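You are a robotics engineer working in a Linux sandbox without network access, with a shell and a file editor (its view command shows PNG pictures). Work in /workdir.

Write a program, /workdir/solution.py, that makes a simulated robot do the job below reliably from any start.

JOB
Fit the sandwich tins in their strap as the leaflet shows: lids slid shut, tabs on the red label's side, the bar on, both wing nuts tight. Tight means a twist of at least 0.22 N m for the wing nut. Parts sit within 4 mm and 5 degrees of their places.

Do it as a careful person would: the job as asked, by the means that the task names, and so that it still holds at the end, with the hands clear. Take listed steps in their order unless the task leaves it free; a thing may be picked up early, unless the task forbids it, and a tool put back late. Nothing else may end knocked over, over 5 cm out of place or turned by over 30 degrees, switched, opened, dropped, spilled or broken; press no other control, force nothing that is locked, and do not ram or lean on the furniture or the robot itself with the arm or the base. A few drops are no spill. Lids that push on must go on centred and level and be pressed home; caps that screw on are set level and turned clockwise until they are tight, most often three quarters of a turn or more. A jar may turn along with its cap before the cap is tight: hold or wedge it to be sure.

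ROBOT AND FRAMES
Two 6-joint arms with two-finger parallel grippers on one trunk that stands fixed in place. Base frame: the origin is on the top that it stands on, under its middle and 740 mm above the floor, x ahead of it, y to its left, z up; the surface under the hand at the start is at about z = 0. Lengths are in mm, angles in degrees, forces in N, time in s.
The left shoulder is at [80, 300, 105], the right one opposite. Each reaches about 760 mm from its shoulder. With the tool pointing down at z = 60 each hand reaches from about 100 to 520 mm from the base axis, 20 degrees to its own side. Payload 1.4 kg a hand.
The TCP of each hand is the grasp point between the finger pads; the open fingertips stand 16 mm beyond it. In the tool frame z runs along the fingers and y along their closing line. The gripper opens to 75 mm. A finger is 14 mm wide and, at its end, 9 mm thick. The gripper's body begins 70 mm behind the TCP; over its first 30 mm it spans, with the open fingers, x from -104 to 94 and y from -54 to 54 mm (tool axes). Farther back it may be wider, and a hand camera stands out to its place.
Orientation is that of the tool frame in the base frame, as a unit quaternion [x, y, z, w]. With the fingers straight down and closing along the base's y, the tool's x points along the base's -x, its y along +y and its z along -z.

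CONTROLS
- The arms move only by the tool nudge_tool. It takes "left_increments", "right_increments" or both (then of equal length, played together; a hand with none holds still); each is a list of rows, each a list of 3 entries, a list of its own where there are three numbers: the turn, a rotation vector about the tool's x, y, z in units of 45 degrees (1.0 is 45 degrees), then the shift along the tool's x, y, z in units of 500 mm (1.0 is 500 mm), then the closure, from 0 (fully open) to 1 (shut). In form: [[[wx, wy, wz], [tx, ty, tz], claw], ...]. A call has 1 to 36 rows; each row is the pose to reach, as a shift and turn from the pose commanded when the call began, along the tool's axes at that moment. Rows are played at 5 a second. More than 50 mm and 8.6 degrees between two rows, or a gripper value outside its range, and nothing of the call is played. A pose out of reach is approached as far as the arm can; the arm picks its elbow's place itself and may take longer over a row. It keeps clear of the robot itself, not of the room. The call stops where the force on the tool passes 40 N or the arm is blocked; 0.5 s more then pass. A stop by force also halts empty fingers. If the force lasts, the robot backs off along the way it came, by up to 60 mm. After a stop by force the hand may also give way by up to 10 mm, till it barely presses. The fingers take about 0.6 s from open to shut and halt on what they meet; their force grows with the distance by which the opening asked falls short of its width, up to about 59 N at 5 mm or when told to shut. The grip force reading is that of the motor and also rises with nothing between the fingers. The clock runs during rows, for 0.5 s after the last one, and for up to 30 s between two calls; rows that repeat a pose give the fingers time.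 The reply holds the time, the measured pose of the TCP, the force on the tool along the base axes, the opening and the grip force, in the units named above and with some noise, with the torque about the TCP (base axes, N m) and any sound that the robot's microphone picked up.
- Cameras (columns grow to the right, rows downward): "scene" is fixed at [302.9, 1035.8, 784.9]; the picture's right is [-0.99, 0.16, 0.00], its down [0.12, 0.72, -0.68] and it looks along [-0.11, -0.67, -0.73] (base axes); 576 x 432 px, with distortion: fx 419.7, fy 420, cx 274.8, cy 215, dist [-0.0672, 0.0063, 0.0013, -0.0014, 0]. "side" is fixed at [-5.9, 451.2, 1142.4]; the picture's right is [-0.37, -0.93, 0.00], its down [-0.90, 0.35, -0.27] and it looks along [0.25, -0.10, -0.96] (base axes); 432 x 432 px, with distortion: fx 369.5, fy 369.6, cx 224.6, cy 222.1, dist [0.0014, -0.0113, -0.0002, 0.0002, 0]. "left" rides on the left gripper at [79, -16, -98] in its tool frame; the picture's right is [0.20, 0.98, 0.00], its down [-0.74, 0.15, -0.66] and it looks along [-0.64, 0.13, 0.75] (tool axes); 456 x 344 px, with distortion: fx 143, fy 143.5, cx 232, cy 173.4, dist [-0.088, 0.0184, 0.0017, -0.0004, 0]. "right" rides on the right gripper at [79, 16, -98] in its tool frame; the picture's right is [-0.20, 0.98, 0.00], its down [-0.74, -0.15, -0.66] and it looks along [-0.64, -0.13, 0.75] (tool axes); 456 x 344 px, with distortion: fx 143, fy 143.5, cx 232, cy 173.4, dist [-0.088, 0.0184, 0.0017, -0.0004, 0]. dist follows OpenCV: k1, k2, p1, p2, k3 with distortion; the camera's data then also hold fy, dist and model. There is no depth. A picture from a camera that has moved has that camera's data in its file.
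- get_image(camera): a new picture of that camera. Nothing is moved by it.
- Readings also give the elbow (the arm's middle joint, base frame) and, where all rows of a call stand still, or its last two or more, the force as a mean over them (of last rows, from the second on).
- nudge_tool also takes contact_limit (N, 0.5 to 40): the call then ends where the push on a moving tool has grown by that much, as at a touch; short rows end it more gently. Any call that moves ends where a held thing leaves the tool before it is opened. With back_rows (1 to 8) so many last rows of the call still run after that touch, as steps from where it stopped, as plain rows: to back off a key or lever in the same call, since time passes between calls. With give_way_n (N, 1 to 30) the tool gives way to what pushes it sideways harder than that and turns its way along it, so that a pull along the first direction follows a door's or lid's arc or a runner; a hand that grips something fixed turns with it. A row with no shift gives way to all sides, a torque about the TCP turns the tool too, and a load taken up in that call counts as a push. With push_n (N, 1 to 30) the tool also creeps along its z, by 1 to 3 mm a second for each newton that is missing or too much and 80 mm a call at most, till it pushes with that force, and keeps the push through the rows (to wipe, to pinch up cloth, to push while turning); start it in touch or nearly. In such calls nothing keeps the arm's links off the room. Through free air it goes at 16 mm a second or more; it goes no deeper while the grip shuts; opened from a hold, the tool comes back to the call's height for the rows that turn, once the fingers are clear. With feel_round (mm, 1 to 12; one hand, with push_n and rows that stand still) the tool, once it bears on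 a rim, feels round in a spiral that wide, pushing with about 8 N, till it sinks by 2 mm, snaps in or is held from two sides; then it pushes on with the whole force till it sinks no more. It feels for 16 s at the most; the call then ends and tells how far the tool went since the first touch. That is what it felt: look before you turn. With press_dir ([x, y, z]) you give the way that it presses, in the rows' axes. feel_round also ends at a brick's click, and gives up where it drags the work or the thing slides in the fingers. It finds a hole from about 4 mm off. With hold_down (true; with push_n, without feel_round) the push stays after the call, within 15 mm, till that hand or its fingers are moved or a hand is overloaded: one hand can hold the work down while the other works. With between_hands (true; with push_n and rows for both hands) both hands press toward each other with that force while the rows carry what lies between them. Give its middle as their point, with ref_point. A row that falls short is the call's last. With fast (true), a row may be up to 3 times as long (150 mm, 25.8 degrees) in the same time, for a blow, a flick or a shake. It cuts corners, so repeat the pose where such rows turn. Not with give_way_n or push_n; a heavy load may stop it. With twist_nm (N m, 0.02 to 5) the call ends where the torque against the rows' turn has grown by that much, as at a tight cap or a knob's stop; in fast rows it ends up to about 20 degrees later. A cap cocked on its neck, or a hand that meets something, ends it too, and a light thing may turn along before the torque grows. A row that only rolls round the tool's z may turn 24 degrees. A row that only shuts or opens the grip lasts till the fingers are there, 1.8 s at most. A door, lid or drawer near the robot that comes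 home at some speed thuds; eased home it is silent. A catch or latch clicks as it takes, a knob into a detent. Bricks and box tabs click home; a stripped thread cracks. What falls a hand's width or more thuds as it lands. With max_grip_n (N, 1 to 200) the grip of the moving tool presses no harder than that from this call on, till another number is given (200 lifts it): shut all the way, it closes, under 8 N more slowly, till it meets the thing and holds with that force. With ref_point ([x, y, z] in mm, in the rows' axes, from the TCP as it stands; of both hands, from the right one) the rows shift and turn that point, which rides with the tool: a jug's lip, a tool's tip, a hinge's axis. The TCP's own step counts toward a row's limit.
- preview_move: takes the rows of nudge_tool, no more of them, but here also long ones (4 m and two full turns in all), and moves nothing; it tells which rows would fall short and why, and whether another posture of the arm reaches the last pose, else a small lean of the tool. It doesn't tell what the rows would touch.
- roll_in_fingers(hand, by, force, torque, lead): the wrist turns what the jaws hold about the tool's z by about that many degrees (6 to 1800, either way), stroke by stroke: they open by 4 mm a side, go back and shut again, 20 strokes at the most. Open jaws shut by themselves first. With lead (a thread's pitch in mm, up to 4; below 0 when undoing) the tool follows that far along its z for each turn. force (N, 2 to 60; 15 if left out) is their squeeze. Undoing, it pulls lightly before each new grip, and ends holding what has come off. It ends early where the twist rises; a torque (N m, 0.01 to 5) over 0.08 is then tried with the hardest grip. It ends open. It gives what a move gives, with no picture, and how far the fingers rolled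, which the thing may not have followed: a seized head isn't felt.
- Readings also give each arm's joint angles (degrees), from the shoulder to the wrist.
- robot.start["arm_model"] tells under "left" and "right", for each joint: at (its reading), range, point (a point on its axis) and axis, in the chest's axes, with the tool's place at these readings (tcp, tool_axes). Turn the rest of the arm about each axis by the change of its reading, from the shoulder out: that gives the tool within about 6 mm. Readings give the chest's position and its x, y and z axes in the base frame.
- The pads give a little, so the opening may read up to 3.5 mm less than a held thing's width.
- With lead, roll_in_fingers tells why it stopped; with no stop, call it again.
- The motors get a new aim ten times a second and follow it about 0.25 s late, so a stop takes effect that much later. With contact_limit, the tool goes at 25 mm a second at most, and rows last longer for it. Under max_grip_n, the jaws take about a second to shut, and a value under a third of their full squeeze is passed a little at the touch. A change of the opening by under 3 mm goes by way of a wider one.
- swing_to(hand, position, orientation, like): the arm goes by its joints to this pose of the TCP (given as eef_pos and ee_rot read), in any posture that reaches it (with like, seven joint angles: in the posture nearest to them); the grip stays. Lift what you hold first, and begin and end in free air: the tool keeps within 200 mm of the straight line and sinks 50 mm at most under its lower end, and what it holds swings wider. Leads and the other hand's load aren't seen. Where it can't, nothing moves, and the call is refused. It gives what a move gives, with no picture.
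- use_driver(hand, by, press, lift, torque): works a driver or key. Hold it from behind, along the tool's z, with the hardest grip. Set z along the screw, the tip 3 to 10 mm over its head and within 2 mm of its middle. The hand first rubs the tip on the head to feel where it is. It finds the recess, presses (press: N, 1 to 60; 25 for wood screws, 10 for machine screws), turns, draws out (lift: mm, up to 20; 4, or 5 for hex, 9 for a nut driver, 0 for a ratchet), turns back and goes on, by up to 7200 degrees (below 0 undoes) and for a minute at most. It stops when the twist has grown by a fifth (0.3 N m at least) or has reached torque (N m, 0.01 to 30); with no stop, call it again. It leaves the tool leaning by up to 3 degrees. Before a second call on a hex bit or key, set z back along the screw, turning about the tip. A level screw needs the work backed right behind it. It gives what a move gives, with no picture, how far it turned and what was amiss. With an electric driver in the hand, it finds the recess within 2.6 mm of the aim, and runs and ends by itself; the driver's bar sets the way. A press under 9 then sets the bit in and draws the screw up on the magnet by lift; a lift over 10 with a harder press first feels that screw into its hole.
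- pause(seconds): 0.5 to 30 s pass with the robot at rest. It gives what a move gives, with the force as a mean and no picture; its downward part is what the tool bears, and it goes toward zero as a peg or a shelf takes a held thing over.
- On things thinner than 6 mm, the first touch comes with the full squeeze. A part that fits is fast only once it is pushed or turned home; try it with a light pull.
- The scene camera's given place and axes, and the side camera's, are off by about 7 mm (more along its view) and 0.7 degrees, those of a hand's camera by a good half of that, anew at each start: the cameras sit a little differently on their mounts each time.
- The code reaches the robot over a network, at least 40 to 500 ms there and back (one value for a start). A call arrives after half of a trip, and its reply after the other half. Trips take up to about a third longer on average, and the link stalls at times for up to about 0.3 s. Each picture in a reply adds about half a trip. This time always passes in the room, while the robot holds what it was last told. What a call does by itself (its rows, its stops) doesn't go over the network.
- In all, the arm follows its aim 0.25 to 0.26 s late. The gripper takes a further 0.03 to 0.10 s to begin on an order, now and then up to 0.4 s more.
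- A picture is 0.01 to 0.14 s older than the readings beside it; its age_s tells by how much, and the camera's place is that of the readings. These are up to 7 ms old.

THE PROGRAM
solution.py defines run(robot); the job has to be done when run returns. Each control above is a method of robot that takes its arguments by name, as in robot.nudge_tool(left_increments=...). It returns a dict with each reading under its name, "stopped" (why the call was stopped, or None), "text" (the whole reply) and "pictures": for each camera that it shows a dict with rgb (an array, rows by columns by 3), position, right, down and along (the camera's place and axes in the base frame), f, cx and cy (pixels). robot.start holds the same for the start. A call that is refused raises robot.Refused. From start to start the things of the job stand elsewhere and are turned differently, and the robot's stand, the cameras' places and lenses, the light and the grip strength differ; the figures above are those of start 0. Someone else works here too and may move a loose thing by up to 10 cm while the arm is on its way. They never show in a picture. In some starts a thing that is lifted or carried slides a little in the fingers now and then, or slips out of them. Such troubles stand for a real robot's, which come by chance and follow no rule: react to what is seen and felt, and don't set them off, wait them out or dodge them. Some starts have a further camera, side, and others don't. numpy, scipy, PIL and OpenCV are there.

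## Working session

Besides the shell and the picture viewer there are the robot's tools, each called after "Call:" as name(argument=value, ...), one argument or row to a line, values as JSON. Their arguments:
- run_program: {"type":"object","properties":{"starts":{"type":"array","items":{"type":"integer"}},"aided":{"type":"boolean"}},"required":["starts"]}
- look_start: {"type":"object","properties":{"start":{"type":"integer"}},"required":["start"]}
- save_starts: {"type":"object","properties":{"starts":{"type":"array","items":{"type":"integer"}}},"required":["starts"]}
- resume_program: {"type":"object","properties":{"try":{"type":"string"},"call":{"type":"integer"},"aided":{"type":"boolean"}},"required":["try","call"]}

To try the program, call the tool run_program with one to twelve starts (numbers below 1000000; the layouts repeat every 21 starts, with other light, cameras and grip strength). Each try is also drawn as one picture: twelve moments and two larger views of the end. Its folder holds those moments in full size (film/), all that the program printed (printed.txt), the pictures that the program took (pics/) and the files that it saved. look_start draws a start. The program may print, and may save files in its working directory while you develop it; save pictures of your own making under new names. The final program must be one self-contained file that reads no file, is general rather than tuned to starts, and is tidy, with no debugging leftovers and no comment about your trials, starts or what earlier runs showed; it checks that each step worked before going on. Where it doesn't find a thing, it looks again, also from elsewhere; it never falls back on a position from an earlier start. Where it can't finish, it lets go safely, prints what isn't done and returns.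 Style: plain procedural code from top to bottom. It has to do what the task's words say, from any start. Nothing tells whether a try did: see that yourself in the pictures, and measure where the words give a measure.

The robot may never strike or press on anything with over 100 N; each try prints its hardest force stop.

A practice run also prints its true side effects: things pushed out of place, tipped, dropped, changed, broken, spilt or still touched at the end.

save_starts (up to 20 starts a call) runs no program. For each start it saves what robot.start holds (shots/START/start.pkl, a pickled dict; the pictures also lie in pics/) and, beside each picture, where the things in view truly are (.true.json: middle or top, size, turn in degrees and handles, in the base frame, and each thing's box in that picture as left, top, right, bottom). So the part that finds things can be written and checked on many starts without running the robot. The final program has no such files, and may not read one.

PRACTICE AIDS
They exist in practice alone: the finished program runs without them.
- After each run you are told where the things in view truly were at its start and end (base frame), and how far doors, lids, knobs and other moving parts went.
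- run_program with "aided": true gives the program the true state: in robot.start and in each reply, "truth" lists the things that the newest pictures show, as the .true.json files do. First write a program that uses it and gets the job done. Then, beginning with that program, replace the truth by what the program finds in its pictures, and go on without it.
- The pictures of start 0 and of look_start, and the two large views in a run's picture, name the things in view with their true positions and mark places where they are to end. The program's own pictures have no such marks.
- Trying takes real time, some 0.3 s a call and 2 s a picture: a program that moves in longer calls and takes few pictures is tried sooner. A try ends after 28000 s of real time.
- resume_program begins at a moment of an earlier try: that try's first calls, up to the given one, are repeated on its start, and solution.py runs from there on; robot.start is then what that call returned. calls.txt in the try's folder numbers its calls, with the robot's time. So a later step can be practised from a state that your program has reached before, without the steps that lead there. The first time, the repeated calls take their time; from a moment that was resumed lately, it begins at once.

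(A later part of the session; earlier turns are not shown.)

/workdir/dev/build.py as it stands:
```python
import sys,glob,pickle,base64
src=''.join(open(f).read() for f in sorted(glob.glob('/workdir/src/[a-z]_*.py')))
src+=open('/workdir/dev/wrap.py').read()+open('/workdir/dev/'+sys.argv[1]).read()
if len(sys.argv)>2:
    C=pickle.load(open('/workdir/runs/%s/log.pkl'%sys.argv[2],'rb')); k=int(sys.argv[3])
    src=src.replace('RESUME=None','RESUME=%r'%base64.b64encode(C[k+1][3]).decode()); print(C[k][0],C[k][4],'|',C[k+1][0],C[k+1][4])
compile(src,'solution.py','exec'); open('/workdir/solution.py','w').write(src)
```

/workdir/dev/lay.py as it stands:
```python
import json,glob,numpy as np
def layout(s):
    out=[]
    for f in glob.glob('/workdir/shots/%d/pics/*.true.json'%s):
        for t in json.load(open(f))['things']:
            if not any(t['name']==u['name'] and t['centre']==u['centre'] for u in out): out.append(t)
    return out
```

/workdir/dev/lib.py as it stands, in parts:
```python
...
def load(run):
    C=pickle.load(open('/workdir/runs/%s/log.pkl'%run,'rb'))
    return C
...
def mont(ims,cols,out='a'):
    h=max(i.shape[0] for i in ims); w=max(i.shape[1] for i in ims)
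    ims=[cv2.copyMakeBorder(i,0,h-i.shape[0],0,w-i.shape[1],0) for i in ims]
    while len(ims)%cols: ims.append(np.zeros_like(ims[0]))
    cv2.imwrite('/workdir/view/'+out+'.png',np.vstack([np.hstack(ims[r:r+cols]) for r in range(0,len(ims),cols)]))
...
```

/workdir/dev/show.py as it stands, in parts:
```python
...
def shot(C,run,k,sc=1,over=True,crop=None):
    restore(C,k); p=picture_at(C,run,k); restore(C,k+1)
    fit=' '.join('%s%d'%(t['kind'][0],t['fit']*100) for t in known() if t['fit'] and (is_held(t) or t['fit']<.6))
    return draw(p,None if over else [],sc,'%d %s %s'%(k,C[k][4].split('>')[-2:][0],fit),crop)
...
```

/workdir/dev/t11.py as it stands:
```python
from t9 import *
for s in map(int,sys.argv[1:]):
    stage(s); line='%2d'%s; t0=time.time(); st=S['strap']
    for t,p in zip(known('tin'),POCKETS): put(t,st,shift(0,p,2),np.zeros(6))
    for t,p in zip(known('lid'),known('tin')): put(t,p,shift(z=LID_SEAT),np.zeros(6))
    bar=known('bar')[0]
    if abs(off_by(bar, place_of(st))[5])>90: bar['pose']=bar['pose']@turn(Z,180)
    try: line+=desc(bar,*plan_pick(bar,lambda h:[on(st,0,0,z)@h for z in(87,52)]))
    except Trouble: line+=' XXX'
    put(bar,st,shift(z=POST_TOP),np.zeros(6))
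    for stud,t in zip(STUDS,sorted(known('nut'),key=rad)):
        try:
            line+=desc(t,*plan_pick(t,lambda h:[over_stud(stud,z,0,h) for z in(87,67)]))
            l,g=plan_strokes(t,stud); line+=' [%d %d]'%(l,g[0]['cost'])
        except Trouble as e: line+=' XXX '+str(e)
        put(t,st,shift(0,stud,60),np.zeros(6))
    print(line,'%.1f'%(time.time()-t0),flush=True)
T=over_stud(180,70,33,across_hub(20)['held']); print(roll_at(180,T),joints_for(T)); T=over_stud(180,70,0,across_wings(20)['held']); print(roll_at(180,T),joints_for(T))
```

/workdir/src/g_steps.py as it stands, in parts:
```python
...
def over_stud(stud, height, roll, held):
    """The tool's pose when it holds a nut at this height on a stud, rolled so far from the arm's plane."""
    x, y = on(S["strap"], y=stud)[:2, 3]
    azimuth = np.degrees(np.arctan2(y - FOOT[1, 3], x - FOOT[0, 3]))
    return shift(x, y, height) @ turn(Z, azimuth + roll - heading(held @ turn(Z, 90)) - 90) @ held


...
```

```bash
cd /workdir; sed -i 's/azimuth + roll - heading(held @ turn(Z, 90)) - 90)/azimuth + roll - heading(held @ turn(Z, 90)) + 90)/' src/g_steps.py; cd dev; head -20 t6.py; cat lib.py | head -30; export OMP_NUM_THREADS=1; (timeout 500 python t11.py 0 1 2 3 4 5 6 7 8 9 10 11 > o1.txt 2>&1 &  timeout 500 python t11.py 12 13 14 15 16 17 18 19 20 > o2.txt 2>&1; wait); cat o1.txt o2.txt
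```

```text
from lib import *
from lay import layout
NAMES={'tin strap':'strap','sandwich tin':'tin','sliding lid':'lid','locking bar':'bar','wing nut':'nut','tin strap leaflet':'leaflet'}
def truths(s):
    return [(NAMES[t['name']],shift(*t['centre'][:2])@turn(Z,t['yaw']+90)@shift(-96*(t['name']=='tin strap leaflet'))) for t in layout(s%21) if t['name'] in NAMES]
if __name__=='__main__':
  for run in sys.argv[1:]:
    t0=time.time(); C=load(run); set_up(Fake(C,run)); P=[picture_at(C,run,i) for i,c in enumerate(C) if c[0]=='get_image']
    for p in P[:3]: fit_shapes(p,[S['hand']])
    P=P[3:13]; find_strap(P)
    if S['strap']['pose'] is None: print(run,'no strap'); continue
    t1=time.time()
    for kind in list(COUNTS)[1:]: find([t for t in S['things'] if t['kind']==kind],P)
    t2=time.time(); F={id(t):[] for t in S['things']}
    for p in P:
        match(p)
        for t in known():
            if t['fit'] is not None: F[id(t)].append(round(t['fit']*100))
    print(run,S['arm'][[1,2,3,4,5,12,13,14]],np.array([t1-t0,t2-t1,time.time()-t2]).round(),end=' ')
    T=truths(int(run.split('start')[1])); G=[p for k,p in T if k=='strap'][0]@inverse(S['strap']['pose'])
import sys,pickle,time,glob,os,json
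for f in sorted(glob.glob('/workdir/src/[a-z]_*.py')): exec(compile(open(f).read(),f,'exec'))
np.set_printoptions(precision=2,suppress=True,linewidth=200)
def load(run):
    C=pickle.load(open('/workdir/runs/%s/log.pkl'%run,'rb'))
    return C
def rgb(C,run,i,cam='left'):
    fs=sorted(glob.glob('/workdir/runs/%s/pics/*_%s.png'%(run,cam)),key=lambda f:int(os.path.basename(f).split('_')[0]))
    idx=[k for k,c in enumerate(C) if c[0]=='get_image' and c[1]['camera']==cam]
    return cv2.imread(fs[len(fs)-len(idx)+idx.index(i)])[...,::-1].copy()
class Fake:
    def __init__(s,C,run): s.C=C; s.run=run; s.start=C[0][2]; s.i=0
    def get_image(s,camera):
        r=s.C[s.i][2]; return dict(r,pictures={camera:dict(r['pictures'][camera],rgb=rgb(s.C,s.run,s.i,camera))})
def picture_at(C,run,i):
    S['robot']=Fake(C,run); S['robot'].i=i
    S['width']=[c[2]['left_grip_width'] for c in C[:i] if 'left_grip_width' in c[2]][-1]
    return take_picture()
def mont(ims,cols,out='a'):
    h=max(i.shape[0] for i in ims); w=max(i.shape[1] for i in ims)
    ims=[cv2.copyMakeBorder(i,0,h-i.shape[0],0,w-i.shape[1],0) for i in ims]
    while len(ims)%cols: ims.append(np.zeros_like(ims[0]))
    cv2.imwrite('/workdir/view/'+out+'.png',np.vstack([np.hstack(ims[r:r+cols]) for r in range(0,len(ims),cols)]))
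def draw(pic,things=None,sc=2,name=None,crop=None):
    im=cv2.resize(np.ascontiguousarray(pic['rgb'][...,::-1]),None,fx=sc,fy=sc,interpolation=cv2.INTER_CUBIC)
    things=known(*SHAPES) if things is None else things
    if things:
        S['joints']=pic['joints']; E=expected_edges(pic,things)
        if len(E['owner']):
            pl,cr=search_edges(pic,E,3); ok=(cr*np.exp(-.5*(pl/.7)**2)).sum(1)>.1
 0 b373:10 n153:20>200 [90 0] n168:0 [90 0] 5.6
 1 b380:10 n121:20 [90 0] n143:0 [90 0] 0.3
 2 b381:10 n222:20 [90 0] 0.3
 3 b372:10 n174:0 [90 0] n183:20 [90 0] 0.4
 4 b374:10 n151:20>200 [90 0] n186:0 [90 0] 6.1
 5 b372:10 n113:55>199 [90 0] n195:0 [90 0] 4.4
 6 b381:10 n153:0 [90 0] n165:0 [90 0] 0.3
 7 b368:10 n166:0 [90 0] n206:10 [90 0] 0.4
 8 b390:10 n157:0 [90 0] n261:0 [90 0] 0.3
 9 b385:10 n146:20>200 [90 0] n238:0 [90 0] 6.1
10 b362:10 n130:0 [90 0] n160:0 [90 0] 0.3
11 b476:10 n147:10 [90 0] n359:20 [45 20] 0.3
33.0 [ -3.4   41.    56.56  65.73 101.14  32.77]
0.0 [-4.81 38.75 59.72 61.53 90.   -0.  ]
12 b366:10 n130:0 [90 0] n216:0 [90 0] 0.4
13 b456:10 n187:0 [90 0] n443:20 [45 10] 0.5
14 b368:10 n120:0 [90 0] n148:20>200 [90 0] 6.9
15 b482:10 n205:0 [90 0] n279:20 [45 20] 0.4
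16 b380:10 n182:0 [90 0] n212:0 [90 0] 0.4
17 b365:10 n165:10 [90 0] n216:0 [90 0] 0.5
18 b381:10 n126:0 [90 0] n162:0 [90 0] 0.4
19 b345:10 n125:0 [90 0] n190:0 [90 0] 0.4
20 b343:10 n133:0 [90 0] n209:10 [90 0] 0.5
33.0 [-31.71  -5.44 117.46  51.47 101.45  33.8 ]
-5.684341886080802e-14 [-34.17  -7.27 118.49  48.79  90.    -0.  ]
```

```bash
cd /workdir; cat dev/y4.py; python dev/build.py y4.py; wc solution.py
```

```text
job=run
def run(robot):
    try: job(robot)
    finally: dump()
 1575  8892 70684 solution.py
```

Call:
run_program(
  starts=[0,1,3,5,11,13,15,8],
)

```text
start 0: the program ran to its end; ended at 684 s after 453 calls; force stops 0; side effects: none; picture: runs/014_start0/film.png
truly, at the start (base frame, mm): tin strap middle [315.0, 256.0, 39.0], turned -84.0 degrees; sandwich tin middle [217.0, 550.0, 24.0], turned -91.0 degrees; sliding lid middle [263.0, 6.0, 13.0], turned -95.0 degrees; sandwich tin middle [259.0, 664.0, 24.0], turned -88.0 degrees; sliding lid middle [259.0, -138.0, 13.0], turned -100.0 degrees; sandwich tin middle [374.0, 536.0, 24.0], turned -79.0 degrees; sliding lid middle [412.0, 3.0, 13.0], turned -88.0 degrees; sandwich tin middle [428.0, 678.0, 24.0], turned -72.0 degrees; sliding lid middle [457.0, -115.0, 13.0], turned -83.0 degrees; locking bar middle [433.0, 278.0, 18.0], turned -90.0 degrees; wing nut middle [171.0, 406.0, 11.0], turned -79.0 degrees; wing nut middle [191.0, 194.0, 11.0], turned -88.0 degrees; bar rest middle [433.0, 278.0, 7.0], turned -90.0 degrees; tin strap leaflet middle [586.0, 267.0, 133.0], turned -87.0 degrees
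truly, at the end (base frame, mm): tin strap middle [315.0, 256.0, 39.0], turned -84.0 degrees; sandwich tin middle [330.0, 134.0, 27.0], turned -84.0 degrees; sliding lid middle [329.0, 134.0, 58.0], turned -83.0 degrees; sandwich tin middle [311.0, 298.0, 27.0], turned -83.0 degrees; sliding lid middle [310.0, 298.0, 58.0], turned -83.0 degrees; sandwich tin middle [320.0, 216.0, 27.0], turned -84.0 degrees; sliding lid middle [320.0, 216.0, 58.0], turned -84.0 degrees; sandwich tin middle [302.0, 378.0, 27.0], turned -83.0 degrees; sliding lid middle [301.0, 378.0, 58.0], turned -83.0 degrees; locking bar middle [318.0, 257.0, 70.0], turned -83.0 degrees; wing nut middle [323.0, 97.0, 11.0], turned 179.0 degrees; wing nut middle [191.0, 194.0, 11.0], turned -88.0 degrees; bar rest middle [433.0, 278.0, 7.0], turned -90.0 degrees; tin strap leaflet middle [586.0, 267.0, 133.0], turned -87.0 degrees
Stopped: no way to take hold of a nut. Not fitted: nut, nut.

start 1: the program ran to its end; ended at 403 s after 312 calls; force stops 0; side effects: none; picture: runs/014_start1/film.png
truly, at the start (base frame, mm): tin strap middle [312.0, 268.0, 39.0], turned -90.0 degrees; sandwich tin middle [277.0, 539.0, 24.0], turned -92.0 degrees; sliding lid middle [229.0, 12.0, 13.0], turned -89.0 degrees; sandwich tin middle [176.0, 666.0, 24.0], turned -104.0 degrees; sliding lid middle [248.0, -133.0, 13.0], turned -56.0 degrees; sandwich tin middle [440.0, 543.0, 24.0], turned -81.0 degrees; sliding lid middle [372.0, -5.0, 13.0], turned -83.0 degrees; sandwich tin middle [332.0, 682.0, 24.0], turned -94.0 degrees; sliding lid middle [416.0, -110.0, 13.0], turned -79.0 degrees; locking bar middle [440.0, 276.0, 18.0], turned -95.0 degrees; wing nut middle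 [125.0, 403.0, 11.0], turned -87.0 degrees; wing nut middle [161.0, 198.0, 11.0], turned -34.0 degrees; bar rest middle [440.0, 276.0, 7.0], turned -95.0 degrees; tin strap leaflet middle [605.0, 258.0, 133.0], turned -85.0 degrees
truly, at the end (base frame, mm): tin strap middle [314.0, 268.0, 39.0], turned -90.0 degrees; sandwich tin middle [314.0, 146.0, 27.0], turned -90.0 degrees; sliding lid middle [198.0, 77.0, 13.0], turned -150.0 degrees; sandwich tin middle [315.0, 227.0, 27.0], turned 90.0 degrees; sliding lid middle [248.0, -133.0, 13.0], turned -56.0 degrees; sandwich tin middle [315.0, 309.0, 27.0], turned -90.0 degrees; sliding lid middle [372.0, -5.0, 13.0], turned -83.0 degrees; sandwich tin middle [314.0, 391.0, 27.0], turned -90.0 degrees; sliding lid middle [416.0, -110.0, 13.0], turned -79.0 degrees; locking bar middle [440.0, 276.0, 18.0], turned -95.0 degrees; wing nut middle [125.0, 403.0, 11.0], turned -87.0 degrees; wing nut middle [161.0, 198.0, 11.0], turned -34.0 degrees; bar rest middle [440.0, 276.0, 7.0], turned -95.0 degrees; tin strap leaflet middle [605.0, 258.0, 133.0], turned -85.0 degrees
Stopped: could not fit a lid. Not fitted: lid, lid, lid, lid, bar, nut, nut.

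start 3: the program ran to its end; ended at 482 s after 351 calls; force stops 0; side effects: none; picture: runs/014_start3/film.png
truly, at the start (base frame, mm): tin strap middle [317.0, 259.0, 39.0], turned -95.0 degrees; sandwich tin middle [280.0, 541.0, 24.0], turned -93.0 degrees; sliding lid middle [221.0, -7.0, 13.0], turned -96.0 degrees; sandwich tin middle [249.0, 632.0, 24.0], turned -108.0 degrees; sliding lid middle [218.0, -121.0, 13.0], turned -64.0 degrees; sandwich tin middle [484.0, 516.0, 24.0], turned -119.0 degrees; sliding lid middle [375.0, -7.0, 13.0], turned -95.0 degrees; sandwich tin middle [442.0, 647.0, 24.0], turned -112.0 degrees; sliding lid middle [352.0, -146.0, 13.0], turned -83.0 degrees; locking bar middle [430.0, 253.0, 18.0], turned -88.0 degrees; wing nut middle [212.0, 385.0, 11.0], turned -131.0 degrees; wing nut middle [90.0, 119.0, 11.0], turned -34.0 degrees; bar rest middle [430.0, 253.0, 7.0], turned -88.0 degrees; tin strap leaflet middle [576.0, 170.0, 133.0], turned -91.0 degrees
truly, at the end (base frame, mm): tin strap middle [317.0, 259.0, 39.0], turned -95.0 degrees; sandwich tin middle [307.0, 137.0, 27.0], turned -95.0 degrees; sliding lid middle [306.0, 137.0, 58.0], turned -95.0 degrees; sandwich tin middle [314.0, 218.0, 27.0], turned 85.0 degrees; sliding lid middle [319.0, 298.0, 58.0], turned -95.0 degrees; sandwich tin middle [321.0, 298.0, 27.0], turned -95.0 degrees; sliding lid middle [313.0, 218.0, 58.0], turned -95.0 degrees; sandwich tin middle [326.0, 381.0, 27.0], turned 86.0 degrees; sliding lid middle [191.0, 455.0, 13.0], turned -84.0 degrees; locking bar middle [430.0, 253.0, 18.0], turned -88.0 degrees; wing nut middle [212.0, 385.0, 11.0], turned -131.0 degrees; wing nut middle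 [90.0, 119.0, 11.0], turned -34.0 degrees; bar rest middle [430.0, 253.0, 7.0], turned -88.0 degrees; tin strap leaflet middle [576.0, 170.0, 133.0], turned -91.0 degrees
Stopped: could not fit a lid. Not fitted: lid, bar, nut, nut.

start 5: the program ran to its end; ended at 327 s after 232 calls; force stops 0; side effects: none; picture: runs/014_start5/film.png
truly, at the start (base frame, mm): tin strap middle [306.0, 274.0, 39.0], turned -87.0 degrees; sandwich tin middle [222.0, 545.0, 24.0], turned -92.0 degrees; sliding lid middle [267.0, 2.0, 13.0], turned -102.0 degrees; sandwich tin middle [146.0, 650.0, 24.0], turned -78.0 degrees; sliding lid middle [268.0, -146.0, 13.0], turned -59.0 degrees; sandwich tin middle [384.0, 530.0, 24.0], turned -92.0 degrees; sliding lid middle [413.0, 10.0, 13.0], turned -91.0 degrees; sandwich tin middle [458.0, 665.0, 24.0], turned -85.0 degrees; sliding lid middle [464.0, -119.0, 13.0], turned -99.0 degrees; locking bar middle [432.0, 292.0, 18.0], turned -87.0 degrees; wing nut middle [112.0, 401.0, 11.0], turned -79.0 degrees; wing nut middle [183.0, 148.0, 11.0], turned -43.0 degrees; bar rest middle [432.0, 292.0, 7.0], turned -87.0 degrees; tin strap leaflet middle [601.0, 288.0, 133.0], turned -83.0 degrees
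truly, at the end (base frame, mm): tin strap middle [354.0, 284.0, 39.0], turned -74.0 degrees; sandwich tin middle [390.0, 166.0, 36.0], turned -74.0 degrees; sliding lid middle [252.0, 134.0, 13.0], turned -174.0 degrees; sandwich tin middle [364.0, 244.0, 27.0], turned -74.0 degrees; sliding lid middle [268.0, -146.0, 13.0], turned -59.0 degrees; sandwich tin middle [343.0, 323.0, 27.0], turned -74.0 degrees; sliding lid middle [413.0, 10.0, 13.0], turned -91.0 degrees; sandwich tin middle [319.0, 402.0, 27.0], turned -74.0 degrees; sliding lid middle [464.0, -119.0, 13.0], turned -99.0 degrees; locking bar middle [444.0, 295.0, 18.0], turned -80.0 degrees; wing nut middle [112.0, 401.0, 11.0], turned -79.0 degrees; wing nut middle [183.0, 148.0, 11.0], turned -43.0 degrees; bar rest middle [445.0, 295.0, 7.0], turned -80.0 degrees; tin strap leaflet middle [601.0, 288.0, 133.0], turned -83.0 degrees
Stopped: could not fit a lid. Not fitted: lid, lid, lid, lid, bar, nut, nut.

start 11: the program ran to its end; ended at 321 s after 227 calls; force stops 0; side effects: none; picture: runs/014_start11/film.png
truly, at the start (base frame, mm): tin strap middle [416.0, 211.0, 39.0], turned -134.0 degrees; sandwich tin middle [486.0, 482.0, 24.0], turned -137.0 degrees; sliding lid middle [149.0, 59.0, 13.0], turned -130.0 degrees; sandwich tin middle [567.0, 571.0, 24.0], turned -122.0 degrees; sliding lid middle [99.0, -60.0, 13.0], turned -140.0 degrees; sandwich tin middle [665.0, 318.0, 24.0], turned -143.0 degrees; sliding lid middle [262.0, -38.0, 13.0], turned -142.0 degrees; sandwich tin middle [781.0, 335.0, 24.0], turned -115.0 degrees; sliding lid middle [371.0, -146.0, 13.0], turned -112.0 degrees; locking bar middle [494.0, 104.0, 18.0], turned -127.0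 degrees; wing nut middle [414.0, 360.0, 11.0], turned -140.0 degrees; wing nut middle [207.0, 316.0, 11.0], turned -106.0 degrees; bar rest middle [494.0, 104.0, 7.0], turned -127.0 degrees; tin strap leaflet middle [660.0, 17.0, 133.0], turned -140.0 degrees
truly, at the end (base frame, mm): tin strap middle [416.0, 212.0, 39.0], turned -134.0 degrees; sandwich tin middle [331.0, 123.0, 27.0], turned 46.0 degrees; sliding lid middle [331.0, 124.0, 58.0], turned -134.0 degrees; sandwich tin middle [389.0, 182.0, 27.0], turned -133.0 degrees; sliding lid middle [99.0, -60.0, 13.0], turned -140.0 degrees; sandwich tin middle [445.0, 242.0, 27.0], turned -133.0 degrees; sliding lid middle [262.0, -38.0, 13.0], turned -142.0 degrees; sandwich tin middle [502.0, 300.0, 27.0], turned -134.0 degrees; sliding lid middle [371.0, -146.0, 13.0], turned -112.0 degrees; locking bar middle [494.0, 104.0, 18.0], turned -127.0 degrees; wing nut middle [414.0, 360.0, 11.0], turned -140.0 degrees; wing nut middle [207.0, 316.0, 11.0], turned -106.0 degrees; bar rest middle [494.0, 104.0, 7.0], turned -127.0 degrees
Stopped: no way to take hold of a lid. Not fitted: lid, lid, lid, bar, nut, nut.

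start 13: the program ran to its end; ended at 1206 s after 760 calls; force stops 0; side effects: none; picture: runs/014_start13/film.png
truly, at the start (base frame, mm): tin strap middle [401.0, 202.0, 39.0], turned -135.0 degrees; sandwich tin middle [581.0, 394.0, 24.0], turned -145.0 degrees; sliding lid middle [177.0, 45.0, 13.0], turned -136.0 degrees; sandwich tin middle [525.0, 545.0, 24.0], turned -146.0 degrees; sliding lid middle [125.0, -46.0, 13.0], turned -117.0 degrees; sandwich tin middle [726.0, 261.0, 24.0], turned -137.0 degrees; sliding lid middle [284.0, -82.0, 13.0], turned -134.0 degrees; sandwich tin middle [708.0, 465.0, 24.0], turned -154.0 degrees; sliding lid middle [235.0, -185.0, 13.0], turned -142.0 degrees; locking bar middle [481.0, 124.0, 18.0], turned -133.0 degrees; wing nut middle [484.0, 430.0, 11.0], turned 174.0 degrees; wing nut middle [241.0, 253.0, 11.0], turned -78.0 degrees; tin strap leaflet middle [620.0, -29.0, 133.0], turned -141.0 degrees
truly, at the end (base frame, mm): tin strap middle [401.0, 201.0, 39.0], turned -135.0 degrees; sandwich tin middle [372.0, 172.0, 27.0], turned 44.0 degrees; sliding lid middle [314.0, 115.0, 58.0], turned -135.0 degrees; sandwich tin middle [314.0, 114.0, 27.0], turned -135.0 degrees; sliding lid middle [371.0, 173.0, 58.0], turned -136.0 degrees; sandwich tin middle [431.0, 230.0, 27.0], turned -135.0 degrees; sliding lid middle [429.0, 231.0, 58.0], turned -135.0 degrees; sandwich tin middle [488.0, 287.0, 27.0], turned -135.0 degrees; sliding lid middle [487.0, 287.0, 58.0], turned -135.0 degrees; locking bar middle [402.0, 202.0, 57.0], turned -135.0 degrees; wing nut middle [486.0, 408.0, 7.0], turned 175.0 degrees; wing nut middle [236.0, 76.0, 7.0], turned 107.0 degrees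; bar rest middle [481.0, 124.0, 7.0], turned -133.0 degrees
Stopped: no way to take hold of a nut. Not fitted: nut, nut.

start 15: the program ran to its end; ended at 1608 s after 850 calls; force stops 0; side effects: none; picture: runs/014_start15/film.png
truly, at the start (base frame, mm): tin strap middle [435.0, 190.0, 39.0], turned -136.0 degrees; sandwich tin middle [554.0, 423.0, 24.0], turned -121.0 degrees; sliding lid middle [188.0, 26.0, 13.0], turned -144.0 degrees; sandwich tin middle [652.0, 480.0, 24.0], turned -144.0 degrees; sliding lid middle [116.0, -43.0, 13.0], turned -141.0 degrees; sandwich tin middle [690.0, 261.0, 24.0], turned -137.0 degrees; sliding lid middle [328.0, -80.0, 13.0], turned -137.0 degrees; sandwich tin middle [787.0, 341.0, 24.0], turned -123.0 degrees; sliding lid middle [191.0, -177.0, 13.0], turned -128.0 degrees; locking bar middle [496.0, 93.0, 18.0], turned -141.0 degrees; wing nut middle [328.0, 381.0, 11.0], turned -158.0 degrees; wing nut middle [192.0, 142.0, 11.0], turned -119.0 degrees; bar rest middle [496.0, 93.0, 7.0], turned -141.0 degrees; tin strap leaflet middle [576.0, -93.0, 133.0], turned -137.0 degrees
truly, at the end (base frame, mm): tin strap middle [437.0, 188.0, 39.0], turned -137.0 degrees; sandwich tin middle [348.0, 103.0, 27.0], turned -137.0 degrees; sliding lid middle [347.0, 103.0, 58.0], turned -137.0 degrees; sandwich tin middle [408.0, 160.0, 27.0], turned -137.0 degrees; sliding lid middle [407.0, 160.0, 58.0], turned -137.0 degrees; sandwich tin middle [467.0, 217.0, 27.0], turned -136.0 degrees; sliding lid middle [466.0, 217.0, 58.0], turned -136.0 degrees; sandwich tin middle [526.0, 272.0, 27.0], turned -137.0 degrees; sliding lid middle [525.0, 273.0, 58.0], turned -137.0 degrees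; locking bar middle [438.0, 188.0, 57.0], turned -137.0 degrees; wing nut middle [568.0, 312.0, 72.0], turned 18.0 degrees; wing nut middle [306.0, 65.0, 72.0], turned 145.0 degrees; bar rest middle [496.0, 93.0, 7.0], turned -141.0 degrees; tin strap leaflet middle [576.0, -93.0, 133.0], turned -137.0 degrees

start 8: the program ran to its end; ended at 488 s after 340 calls; force stops 0; side effects: none; picture: runs/014_start8/film.png
truly, at the start (base frame, mm): tin strap middle [335.0, 278.0, 39.0], turned -90.0 degrees; sandwich tin middle [265.0, 528.0, 24.0], turned -91.0 degrees; sliding lid middle [209.0, -9.0, 13.0], turned -85.0 degrees; sandwich tin middle [279.0, 644.0, 24.0], turned -73.0 degrees; sliding lid middle [230.0, -137.0, 13.0], turned -66.0 degrees; sandwich tin middle [396.0, 540.0, 24.0], turned -87.0 degrees; sliding lid middle [495.0, 6.0, 13.0], turned -96.0 degrees; sandwich tin middle [477.0, 642.0, 24.0], turned -72.0 degrees; sliding lid middle [388.0, -136.0, 13.0], turned -77.0 degrees; locking bar middle [450.0, 282.0, 18.0], turned -92.0 degrees; wing nut middle [192.0, 385.0, 11.0], turned -140.0 degrees; wing nut middle [167.0, 61.0, 11.0], turned -57.0 degrees; bar rest middle [450.0, 282.0, 7.0], turned -92.0 degrees; tin strap leaflet middle [603.0, 295.0, 133.0], turned -93.0 degrees
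truly, at the end (base frame, mm): tin strap middle [335.0, 278.0, 39.0], turned -90.0 degrees; sandwich tin middle [336.0, 154.0, 27.0], turned -90.0 degrees; sliding lid middle [335.0, 154.0, 58.0], turned -90.0 degrees; sandwich tin middle [336.0, 237.0, 27.0], turned -90.0 degrees; sliding lid middle [335.0, 236.0, 58.0], turned -90.0 degrees; sandwich tin middle [336.0, 318.0, 27.0], turned -90.0 degrees; sliding lid middle [335.0, 318.0, 58.0], turned -90.0 degrees; sandwich tin middle [334.0, 400.0, 27.0], turned -90.0 degrees; sliding lid middle [185.0, 449.0, 13.0], turned -85.0 degrees; locking bar middle [450.0, 282.0, 18.0], turned -92.0 degrees; wing nut middle [192.0, 385.0, 11.0], turned -140.0 degrees; wing nut middle [167.0, 61.0, 11.0], turned -57.0 degrees; bar rest middle [450.0, 282.0, 7.0], turned -92.0 degrees; tin strap leaflet middle [603.0, 295.0, 133.0], turned -93.0 degrees
Stopped: could not fit a lid. Not fitted: lid, bar, nut, nut.
```

```bash
cd /workdir; for s in 1; do echo == $s; cut -c1-220 runs/014_start$s/log.txt; done
```

```text
== 1
#26 plan tin 316 [(0, 56, 0, False)]
#36 grip tin [-2.7 -0.5  0.5  0.   0.1  0.2] 0.79 [0.5, -0.1, 0.1]
#39 held 55.8 [ 0.8 -0.2  0.8  0.  -0.7 -0. ] 0.78
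#51   ! seat_tin>ease stopped in row
#52 tin seated [ 1.5 -0.2 13.4  0.3 -1.4 -0.2] 0.79
#53 AGAIN tin
#66   ! seat_tin>ease stopped in row
#67 tin seated [ 1.8  0.3 -0.4  0.   0.1  0. ] 0.78
#70 left tin [   0.4 -122.9    1.9    0.1   -0.1   -0.1] 0.83
#70 plan tin 381 [(0, 56, 0, False)]
#80 grip tin [-0.1  0.6  2.2  0.1 -0.  -0.1] 0.75 [-0.2, 0.1, 0.4]
#83 held 55.2 [ 0.7 -0.2  1.4 -0.1 -1.2  0. ] 0.78
#96   ! seat_tin>ease stopped in row
#97 tin seated [ 1.2 -0.4  0.8  0.1  0.5 -0.1] 0.81
#100 left tin [  0.5 -41.8   2.1   0.1  -0.1  -0.2] 0.81
#100 plan tin 445 [(2, 56, 0, False)]
#110 grip tin [-1.3 -0.1  2.6  0.2  0.1 -0.1] 0.79 [3.3, 1.8, -0.5]
#113 held 55.2 [-1.  -0.2 -2.6 -0.1 -1.5 -0.1] 0.79
#125   ! seat_tin>ease stopped in row
#126 tin seated [ 3.3  0.4 16.9 -0.1 -4.8  0.3] 0.74
#127 AGAIN tin
#139   ! seat_tin>ease stopped in row
#140 tin seated [ 4.6  0.3 19.6  0.  -3.5  0.2] 0.75
#141 AGAIN tin
#154   ! seat_tin>ease stopped in row
#155 tin seated [ 0.1  0.5  0.9 -0.   1.7  0. ] 0.79
#158 left tin [-0.6 41.2  2.1  0.1  0.1  0.1] 0.85
#158 plan tin 463 [(4, 56, 0, False)]
#164 REFIND strap None
#166 REFIND strap None
#168 REFIND strap None
#168 grip tin [-1.7  1.1  2.8 -0.   0.1 -0.1] 0.78 [2.9, 3.8, 0.2]
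#171 held 55.2 [ 0.1 -0.2 -3.7 -0.1 -1.4 -0.1] 0.78
#183   ! seat_tin>ease stopped in row
#184 tin seated [-1.4 -0.2 13.8  0.  -1.7  0.2] 0.58
#185 AGAIN tin
#198   ! seat_tin>ease stopped in row
#199 tin seated [-0.2  0.9  1.3  0.2  1.7  0.1] 0.78
#202 left tin [ -0.6 124.2   2.3   0.    0.   -0.1] 0.83
#202 plan lid 330 [(0, 61, 0, False)]
#211   ! pick>ease stopped in row
#212 grip lid [-3.7 -0.8  0.   0.1  0.1 -0.4] 0.76 [-1.3, 2.1, 2.3]
#214 plan lid 332 [(0, 61, 0, False)]
#223   ! pick>ease stopped in row
#224 grip lid [-1.9 -0.2 -0.1  0.2  0.  -0.1] 0.77 [-1.5, 1.7, 0.4]
#227 held 60.7 [ 0.4 -0.1 -0.4 -0.   0.4  0.1] 0.75
#239   ! slide_lid>ease stopped in row
#241   ! slide_lid>ease stopped in row
#242 lid [-88.3   1.9   1.1  -0.2  -0.    0.3] 0.74 0.79 [2.0, -1.3, 2.6]
#243   ! slide_lid>ease stopped in row
#244 lid [-90.4   2.3   1.2   0.   -0.5   0.3] 0.76 0.8 [1.0, -0.1, 2.3]
#246 AGAIN lid
#258   ! slide_lid>ease stopped in row
#260   ! slide_lid>ease stopped in row
#261 lid [-87.4   0.8   1.7   0.    0.8   0. ] 0.75 0.84 [1.2, -0.8, 4.0]
#262   ! slide_lid>ease stopped in row
#263 lid [-85.2   0.5   2.2  -0.1   1.4   0.3] 0.68 0.81 [1.1, -1.4, 3.4]
#265 AGAIN lid
#277   ! slide_lid>ease stopped in row
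#280 lid [-87.6   0.3   2.7   0.    1.9   0.6] 0.71 0.82 [-3.3, 0.7, 3.6]
#281   ! slide_lid>ease stopped in row
#282 lid [-87.6   0.5   6.2  -0.3   4.5   0.2] 0.7 0.83 [0.4, -0.8, 2.4]
#284 AGAIN lid
#296   ! slide_lid>ease stopped in row
#298   ! slide_lid>ease stopped in row
#299 lid [-88.7   0.4   2.2  -0.1   1.2  -0.2] 0.72 0.83 [2.1, -0.5, 2.6]
#300   ! slide_lid>ease stopped in row
#301 lid [-87.7   0.5   2.9  -0.1   2.3   0.4] 0.72 0.85 [1.8, -0.9, 2.3]
#303 AGAIN lid
#307   ! set_down>ease stopped in row
```

```bash
cd /workdir/dev; cat show.py calls.py; python calls.py 014_start1 227 266
```

```text
from lib import *
import zlib
def restore(C,k):
    S.clear(); S.update(pickle.loads(zlib.decompress(C[k][3])))
def shot(C,run,k,sc=1,over=True,crop=None):
    restore(C,k); p=picture_at(C,run,k); restore(C,k+1)
    fit=' '.join('%s%d'%(t['kind'][0],t['fit']*100) for t in known() if t['fit'] and (is_held(t) or t['fit']<.6))
    return draw(p,None if over else [],sc,'%d %s %s'%(k,C[k][4].split('>')[-2:][0],fit),crop)
if __name__=='__main__':
    run=sys.argv[1]; C=load(run); sc=int(sys.argv[2][0]); over='n' not in sys.argv[2]
    ks=[]
    for a in sys.argv[3:]:
        if '-' in a: lo,hi=map(int,a.split('-')); ks+=[k for k in range(lo,min(hi+1,len(C))) if C[k][0]=='get_image']
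        else: ks.append(int(a))
    mont([shot(C,run,k,sc,over) for k in ks],min(len(ks),{1:3,2:2}.get(sc,1)))
from show import *
run=sys.argv[1]; C=load(run); lo,hi=int(sys.argv[2]),int(sys.argv[3])
for k in range(lo,min(hi+1,len(C)-1)):
    n,kw,r,st,wh=C[k]; wh='>'.join(wh.split('>')[-3:])
    if n=='get_image':
        restore(C,k+1); print(k,'PIC',wh,' '.join('%s%d'%(t['kind'][0],t['fit']*100) for t in known() if t['fit'] is not None))
    else:
        print(k,wh,len(kw.get('left_increments',[])),{a:b for a,b in kw.items() if 'incre' not in a} or '',r['left_eef_pos'],'F',r['left_wrist_force'],'Tz',r['left_wrist_torque'][2],'w',r['left_grip_width'],(r['stopped'] or '')[:60])
227 PIC fetch>pick>look s74 t71 t77 t85 t66 l77 l74 l75 l76 b77 n69
228 slide_lid>bring>travel 12  [241.2, 143.6, 82.4] F [0.8, 0.5, 0.4] Tz -0.04 w 60.7 
229 PIC slide_lid>bring>look s73 t78 t79 t80 t74 l77 l75 l83 l75 b74 n70
230 slide_lid>bring>move 1  [237.8, 141.0, 70.7] F [-0.2, 1.1, 0.4] Tz -0.03 w 60.7 
231 PIC slide_lid>home_in>look s74 t71 t74 t84 t77 l78 l75 l82 l74 b70 n68
232 slide_lid>home_in>ease 2 {'contact_limit': 6.0} [236.6, 141.6, 63.5] F [0.5, -0.1, 0.5] Tz -0.04 w 60.7 
233 PIC slide_lid>home_in>look s73 t74 t74 t83 t77 l78 l75 l81 l78 b77 n72
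234 slide_lid>home_in>ease 1 {'contact_limit': 6.0} [237.0, 142.3, 63.8] F [-0.7, 1.1, -0.7] Tz 0.02 w 60.7 
235 PIC slide_lid>home_in>look s72 t73 t75 t81 t78 l77 l75 l83 l78 b76 n72
236 slide_lid>home_in>ease 1 {'contact_limit': 6.0} [238.1, 142.1, 64.4] F [-1.7, -0.5, -0.8] Tz -0.03 w 60.7 
237 PIC slide_lid>home_in>look s74 t75 t76 t83 t80 l77 l75 l81 l75 b75 n75
238 slide_lid>home_in>ease 1 {'contact_limit': 6.0} [239.3, 142.2, 64.2] F [1.1, -1.2, 0.6] Tz 0.0 w 60.7 
239 complete>slide_lid>ease 2 {'contact_limit': 3} [238.4, 141.7, 62.9] F [-1.4, 0.5, -0.3] Tz -0.01 w 60.7 stopped in row 2 (left hand): the force on the tool changed 
240 PIC complete>slide_lid>look s73 t73 t75 t83 t77 l78 l74 l81 l78 b77 n73
241 complete>slide_lid>ease 3 {'contact_limit': 6} [241.4, 144.9, 61.8] F [2.0, -1.3, 2.6] Tz 0.0 w 60.7 stopped in row 3 (left hand): the force on the tool changed 
242 PIC complete>slide_lid>look s73 t73 t79 t83 t79 l79 l74 l81 l80 b76 n73
243 complete>slide_lid>ease 11 {'contact_limit': 6} [240.7, 145.7, 61.7] F [1.0, -0.1, 2.3] Tz 0.0 w 60.7 stopped in row 3 (left hand): the force on the tool changed 
244 PIC complete>slide_lid>look s72 t76 t77 t84 t80 l78 l75 l81 l75 b73 n73
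245 complete>slide_lid>ease 2 {'contact_limit': 15} [237.7, 144.1, 60.5] F [0.3, 1.3, 3.7] Tz 0.01 w 60.7 
246 complete>slide_lid>move 2  [240.0, 141.8, 72.5] F [-0.8, 0.9, -2.2] Tz -0.01 w 60.7 
247 slide_lid>bring>travel 2  [240.1, 143.6, 81.4] F [-1.9, 0.1, -1.7] Tz -0.02 w 60.7 
248 PIC slide_lid>bring>look s74 t75 t77 t84 t80 l79 l75 l81 l76 b69 n71 n53
249 slide_lid>bring>move 1  [240.6, 144.0, 69.1] F [-0.5, 1.0, 0.2] Tz 0.01 w 60.7 
250 PIC slide_lid>home_in>look s72 t73 t77 t83 t81 l79 l75 l80 l76 b72 n69
251 slide_lid>home_in>ease 2 {'contact_limit': 6.0} [241.4, 144.5, 62.1] F [-1.3, -0.9, 1.4] Tz -0.02 w 60.7 
252 PIC slide_lid>home_in>look s75 t77 t74 t83 t81 l79 l75 l80 l78 b74 n78
253 slide_lid>home_in>ease 1 {'contact_limit': 6.0} [240.0, 142.7, 62.6] F [-0.1, 0.7, -1.2] Tz -0.01 w 60.7 
254 PIC slide_lid>home_in>look s75 t73 t78 t83 t82 l77 l75 l82 l79 b71 n74
255 slide_lid>home_in>ease 2 {'contact_limit': 6.0} [238.9, 143.3, 62.1] F [2.0, -0.2, 1.1] Tz -0.03 w 60.7 
256 PIC slide_lid>home_in>look s74 t74 t75 t83 t82 l79 l75 l81 l77 b76 n69
257 slide_lid>home_in>ease 1 {'contact_limit': 6.0} [238.2, 143.4, 62.7] F [-0.5, 0.3, -0.7] Tz 0.0 w 60.7 
258 complete>slide_lid>ease 2 {'contact_limit': 3} [238.6, 143.0, 61.5] F [-0.6, 0.7, -0.8] Tz -0.01 w 60.7 stopped in row 2 (left hand): the force on the tool changed 
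259 PIC complete>slide_lid>look s75 t75 t78 t82 t81 l78 l74 l80 l75 b71 n72
260 complete>slide_lid>ease 3 {'contact_limit': 6} [244.0, 143.9, 61.4] F [1.2, -0.8, 4.0] Tz -0.03 w 60.7 stopped in row 3 (left hand): the force on the tool changed 
261 PIC complete>slide_lid>look s74 t75 t81 t82 t84 l78 l75 l80 l77 b76 n76
262 complete>slide_lid>ease 11 {'contact_limit': 6} [246.4, 144.6, 61.9] F [1.1, -1.4, 3.4] Tz -0.06 w 60.7 stopped in row 5 (left hand): the force on the tool changed 
263 PIC complete>slide_lid>look s73 t76 t79 t84 t81 l76 l67 l80 l76 b81 n70
264 complete>slide_lid>ease 3 {'contact_limit': 15} [239.2, 143.7, 59.6] F [1.8, -2.0, 5.0] Tz -0.03 w 60.7 
265 complete>slide_lid>move 2  [238.6, 144.2, 72.3] F [0.4, 0.1, -2.0] Tz 0.0 w 60.7 
266 slide_lid>bring>travel 2  [241.5, 143.2, 81.4] F [-2.0, 0.0, -1.8] Tz -0.03 w 60.7 
```

```bash
cd /workdir; for s in 3 8 5; do echo == $s; grep -n -A200 'plan lid' runs/014_start$s/log.txt | cut -d- -f2- | grep -v '  ! ' | cut -c1-160; done
```

```text
== 3
24:#128 plan lid 342 [(0, 61, 0, False)]
#138 grip lid [ 0.1 -0.6 -0.1  0.2  0.  -0. ] 0.81 [2.2, -0.5, 5.2]
#141 held 60.5 [ 0.2 -0.1 -0.3  0.2  0.1 -0. ] 0.78
#156 lid [-81.5  -0.3   0.5   0.   -0.1  -0.3] 0.79 0.85 [-1.8, 1.3, -0.1]
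#158 lid [-47.9   0.2   1.    0.   -0.   -0. ] 0.82 0.83 [-2.3, 0.3, 1.7]
#160 lid [-10.5   1.    0.9   0.1   0.2  -0.1] 0.78 0.81 [-2.3, 1.3, 0.7]
#162 lid [1.2 0.2 1.7 0.2 1.  0. ] 0.81 None [-4.0, 0.9, 1.3]
#165 left lid [ 1.   0.1 43.5  0.  -0.2 -0. ] 0.79
33:#165 plan lid 436 [(0, 61, 0, False)]
#175 grip lid [ 0.4  0.  -0.4  0.1 -0.1 -0.1] 0.79 [3.9, -2.9, 3.6]
#178 held 60.5 [-0.8 -0.1 -0.8  0.4 -0.1 -0.2] 0.76
#188 lid [-79.7  -0.    0.2  -0.   -0.2  -0.3] 0.81 0.87 [-1.3, -0.5, -0.7]
#190 lid [-46.2  -0.7   0.   -0.   -0.4   0.1] 0.83 0.86 [-1.4, 0.2, 0.4]
#192 lid [-8.9  0.4  0.6  0.   0.6  0.2] 0.81 0.82 [-2.3, 0.8, -0.3]
#194 lid [ 1.9  0.6  1.   0.   1.  -0.2] 0.81 None [-2.9, 0.1, -1.4]
#197 left lid [ 1.5  0.5 43.3 -0.  -0.  -0.2] 0.83
42:#197 plan lid 448 [(0, 61, 0, False)]
#207 grip lid [-0.3 -0.4 -0.6  0.2 -0.2  0. ] 0.81 [0.5, 0.3, 0.8]
#210 held 60.7 [ 0.7 -0.2 -0.5 -0.   0.4  0. ] 0.78
#220 lid [-80.5   0.3   0.1  -0.3  -0.4   0.2] 0.83 0.87 [-0.7, 0.0, -0.7]
#222 lid [-44.7  -0.6   0.4  -0.3  -0.   -0.1] 0.83 0.87 [-2.0, 0.8, 0.3]
#224 lid [-10.5  -0.6   0.9  -0.3   0.7  -0.1] 0.81 0.82 [-0.5, 0.0, 1.0]
#226 lid [ 1.9 -0.5  1.2 -0.3  1.4  0.1] 0.81 None [-3.1, 0.8, 1.0]
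#229 left lid [ 0.4 -0.6 43.5 -0.1 -0.3 -0.2] 0.79
51:#229 plan lid 530 [(30, 61, 30, False)]
#239 grip lid [-1.9 -2.6 -1.8  0.4 -0.4 -0.3] 0.63 [0.5, -1.6, 0.4]
53:#241 plan lid 533 [(30, 61, 30, False)]
#251 grip lid [ 2.   0.4 -1.8 -0.   0.1  0.1] 0.65 [1.2, -1.5, 1.9]
#254 held 60.6 [ 0.8 -0.2 -1.  -0.1 -1.1  0.2] 0.62
#264 lid [-81.5   0.   -0.2  -0.5   0.    0. ] 0.6 0.86 [-1.1, 0.5, -1.3]
#266 lid [-47.8  -0.6  -0.6  -0.3   0.4   0.1] 0.59 0.86 [-2.1, 0.6, -1.4]
#268 lid [-15.5  -0.8   0.2   0.   -1.   -0.1] 0.81 0.79 [-2.2, 1.2, 1.1]
#270 lid [-1.  -0.8  0.5  0.1  0.2 -0. ] 0.78 0.82 [1.8, 0.4, -1.8]
#272 lid [-1.  -0.7  0.4  0.2 -0.2  0.1] 0.79 0.79 [1.7, 0.4, -0.3]
#274 lid [-1.6 -0.7  0.  -0.1 -0.1  0.1] 0.78 0.82 [1.9, 0.9, 1.6]
#276 AGAIN lid
#286 lid [-81.   -0.2  -1.1  -0.2   0.3   0.1] 0.61 0.86 [-1.5, 0.2, 0.2]
#288 lid [-47.7  -0.6  -0.2  -0.2   0.3  -0.1] 0.61 0.84 [-1.0, 0.2, -1.6]
#290 lid [-14.1  -0.8  -0.    0.   -0.6   0.3] 0.8 0.8 [-1.9, 0.5, 2.6]
#292 lid [-3.1 -0.5  0.2  0.  -0.3  0.2] 0.78 0.86 [0.5, -0.3, 1.2]
#294 lid [-1.8 -0.6  0.2 -0.  -0.1  0. ] 0.77 0.82 [1.5, 0.8, 0.3]
#296 lid [-2.1 -0.7  0.1 -0.  -0.1  0.1] 0.79 0.81 [1.3, 0.8, 0.7]
#298 AGAIN lid
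#308 lid [-80.9   0.1  -1.2  -0.1  -0.1   0.3] 0.6 0.85 [-0.7, 0.0, -1.3]
#310 lid [-47.5  -0.6  -0.5  -0.3  -0.3   0.3] 0.6 0.86 [-1.7, 0.1, -0.1]
#312 lid [-13.6  -0.9  -0.   -0.   -0.5   0.3] 0.79 0.74 [-2.7, 0.2, 2.6]
#314 lid [-2.5 -0.8  0.1 -0.1 -0.2 -0. ] 0.78 0.84 [2.2, 0.7, 0.3]
#316 lid [-2.3 -1.   0.3 -0.  -0.3 -0.2] 0.79 0.82 [1.6, 0.6, -0.7]
#318 lid [-1.6 -0.9 -0.  -0.1 -0.1 -0.2] 0.79 0.81 [1.0, -0.1, 2.8]
#320 AGAIN lid
#330 lid [-80.9  -0.   -1.3  -0.4  -0.3   0.2] 0.62 0.85 [-1.8, -0.4, 0.2]
#332 lid [-47.4  -0.8  -0.4  -0.3  -0.1  -0.1] 0.6 0.86 [-1.8, -1.5, 0.9]
#334 lid [-13.6  -1.1  -0.   -0.   -0.4  -0. ] 0.8 0.73 [-2.3, 0.0, 3.4]
#336 lid [-2.  -1.   0.4  0.2 -0.2 -0.2] 0.77 0.84 [0.7, -1.2, -1.3]
#338 lid [-1.9 -0.9  0.3  0.2 -0.4 -0.3] 0.78 0.82 [1.4, 0.4, 0.8]
#340 lid [-1.9 -1.   0.4  0.1 -0.6 -0.1] 0.79 0.81 [1.5, -0.4, 3.0]
#342 AGAIN lid
== 8
26:#142 plan lid 340 [(0, 61, 0, False)]
#152 grip lid [-0.7 -0.4 -0.5 -0.2 -0.2  0.2] 0.79 [1.2, -1.0, 4.3]
#155 held 60.4 [ 0.  -0.2 -0.3 -0.1  0.5 -0.4] 0.77
#165 lid [-83.8  -0.3   1.3   0.    0.3  -0.3] 0.82 0.85 [-2.5, -0.4, 2.0]
#167 lid [-46.4  -0.7   1.3   0.    0.1  -0.1] 0.83 0.86 [-2.1, 0.5, 0.8]
#169 lid [-12.5   0.5   0.4  -0.1  -0.7  -0. ] 0.81 0.76 [0.6, -1.4, 5.6]
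#171 lid [-8.1  0.7  0.6 -0.1 -0.9  0.4] 0.82 0.37 [2.9, -1.7, 5.3]
#173 lid [-0.1  0.3  1.7  0.1  1.5 -0. ] 0.83 None [-3.8, 0.9, 3.0]
#176 left lid [-0.9  0.1 43.4  0.  -0.  -0. ] 0.76
37:#176 plan lid 467 [(0, 61, 0, False)]
#186 grip lid [-0.1  0.  -1.   0.2  0.3 -0.2] 0.78 [-1.0, 1.5, -0.8]
#189 held 60.7 [-2.3 -0.1 -0.1 -0.1  1.1 -0.5] 0.81
#204 lid [-82.8  -0.8   1.4   0.2   0.3  -0.5] 0.82 0.86 [-2.4, -0.5, 3.1]
#206 lid [-50.2  -1.2   0.9  -0.1  -0.4   0. ] 0.83 0.86 [-2.8, -0.6, 2.4]
#208 lid [-6.4 -0.3  0.2 -0.2  0.2  0.2] 0.8 0.82 [-2.1, 0.0, 1.1]
#210 lid [ 1.8 -0.2  0.9 -0.1  1.3 -0.2] 0.8 None [-4.4, -0.8, 0.3]
#213 left lid [ 1.  -0.2 43.3 -0.   0.1 -0.3] 0.78
47:#213 plan lid 523 [(22, 61, 20, False)]
#214 ROUTE -2.71 [np.float64(19.145858421722174), np.float64(16.03609024721382)]
#223 grip lid [-1.9 -0.  -2.   0.2 -0.3 -0.1] 0.77 [-2.8, 1.3, -0.4]
#226 held 60.6 [ 1.7 -0.1 -1.  -0.1 -1.5 -0.3] 0.66
#240 lid [-81.4   0.2  -0.5  -0.1   0.3   0.2] 0.68 0.86 [-1.5, 0.3, -1.7]
#242 lid [-45.9  -0.4   0.   -0.    0.4   0.5] 0.65 0.66 [-1.1, -0.8, -2.5]
#244 lid [-12.7  -0.5   0.2  -0.1  -0.3   0.2] 0.8 None [-2.8, -0.1, -0.4]
#246 lid [-0.4  0.5  0.5 -0.1 -0.  -0.3] 0.82 0.67 [1.2, -0.3, 1.6]
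#249 left lid [-0.3  0.6 43.4 -0.2 -0.1 -0.3] 0.8
57:#249 plan lid 545 [(40, 61, 40, False)]
#259 grip lid [-0.5 -0.8 -1.   0.4 -0.2  0.1] 0.74 [-0.8, 2.9, -0.9]
#262 held 60.2 [ 3.3 -0.4  0.1 -0.3 -2.7 -0. ] 0.6
#269 SLIP? lid 0.48
#277 lid [-80.6   0.2  -1.1  -0.1  -0.7  -0.2] 0.58 0.86 [-2.0, -0.9, -0.1]
#279 lid [-78.8   1.4  -1.4   0.   -0.5   0.4] 0.54 0.86 [2.0, 0.1, -0.6]
#281 AGAIN lid
#295 lid [-84.1  -1.   -0.8  -0.3  -0.2   0.2] 0.57 0.86 [0.4, 0.2, 1.0]
#297 lid [-84.8  -1.2  -1.5  -0.4  -1.6   0.5] 0.58 0.86 [0.0, -0.5, 0.0]
#299 AGAIN lid
#311 lid [-86.8  -0.6  -0.9  -0.4  -1.8   0.4] 0.6 0.87 [0.6, 0.4, 0.7]
#313 lid [-86.1  -1.7  -1.8  -0.4  -3.1   0.3] 0.59 0.86 [1.7, 0.1, -0.2]
#315 AGAIN lid
#327 lid [-79.8   1.5  -0.4   0.2  -0.3   0.4] 0.61 0.85 [-3.6, 0.4, 3.3]
#329 lid [-81.1   0.9  -2.7   0.4  -5.3   0.7] 0.57 0.86 [2.1, 0.8, -0.3]
#331 AGAIN lid
== 5
25:#136 plan lid 365 [(0, 61, 0, False)]
#146 grip lid [-0.2  0.8 -0.1  0.1  0.1  0.2] 0.77 [-1.2, 1.5, 1.6]
#149 held 60.6 [ 0.4  0.1 -0.6  0.1  0.4  0.4] 0.77
#159 lid [-83.   -0.2   1.5  -0.2  -0.1  -0.2] 0.77 0.75 [-2.5, 0.6, 0.6]
#161 lid [-67.   -1.6   7.1  -0.8   4.3   0.9] 0.77 0.38 [0.7, -1.5, 1.6]
#163 AGAIN lid
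#179 lid [-86.4   1.9   1.8   0.2   1.    0. ] 0.8 0.66 [-3.1, 0.6, -1.4]
#181 lid [-70.3   1.1   6.9   0.3   5.1   1. ] 0.79 0.51 [1.0, -0.3, 0.8]
#183 AGAIN lid
#200 lid [-84.4  -1.    2.7  -0.4   1.7   0.4] 0.79 0.85 [-2.5, -0.4, -0.4]
#202 lid [-71.5  -1.3   8.1  -0.6   4.2   0.7] 0.79 0.5 [1.6, -0.8, 1.6]
#204 AGAIN lid
#219 lid [-87.5   1.    1.9   0.1   0.8   0.4] 0.78 0.72 [-2.4, -0.5, -0.7]
#221 REFIND strap [24.1  1.9  0.  -0.  -0.   6.4]
#221 lid [-99.7   9.5   5.7   0.7   4.5  -5.6] 0.74 0.65 [-6.2, -1.0, 0.8]
#223 AGAIN lid
```

```bash
cd /workdir/dev; export OMP_NUM_THREADS=1; python - <<'E'
from show import *
ims=[]
for run,ks in (('014_start1',(240,244,282)),('014_start5',(157,159,161))):
    C=load(run)
    for k in ks: ims.append(shot(C,run,k,4,True,(120,330,60,270)) if False else shot(C,run,k,3,False))
print(ims[0].shape)
mont([i[150:850,380:1000] for i in ims],3)
E
```

```text
(1032, 1368, 3)
```

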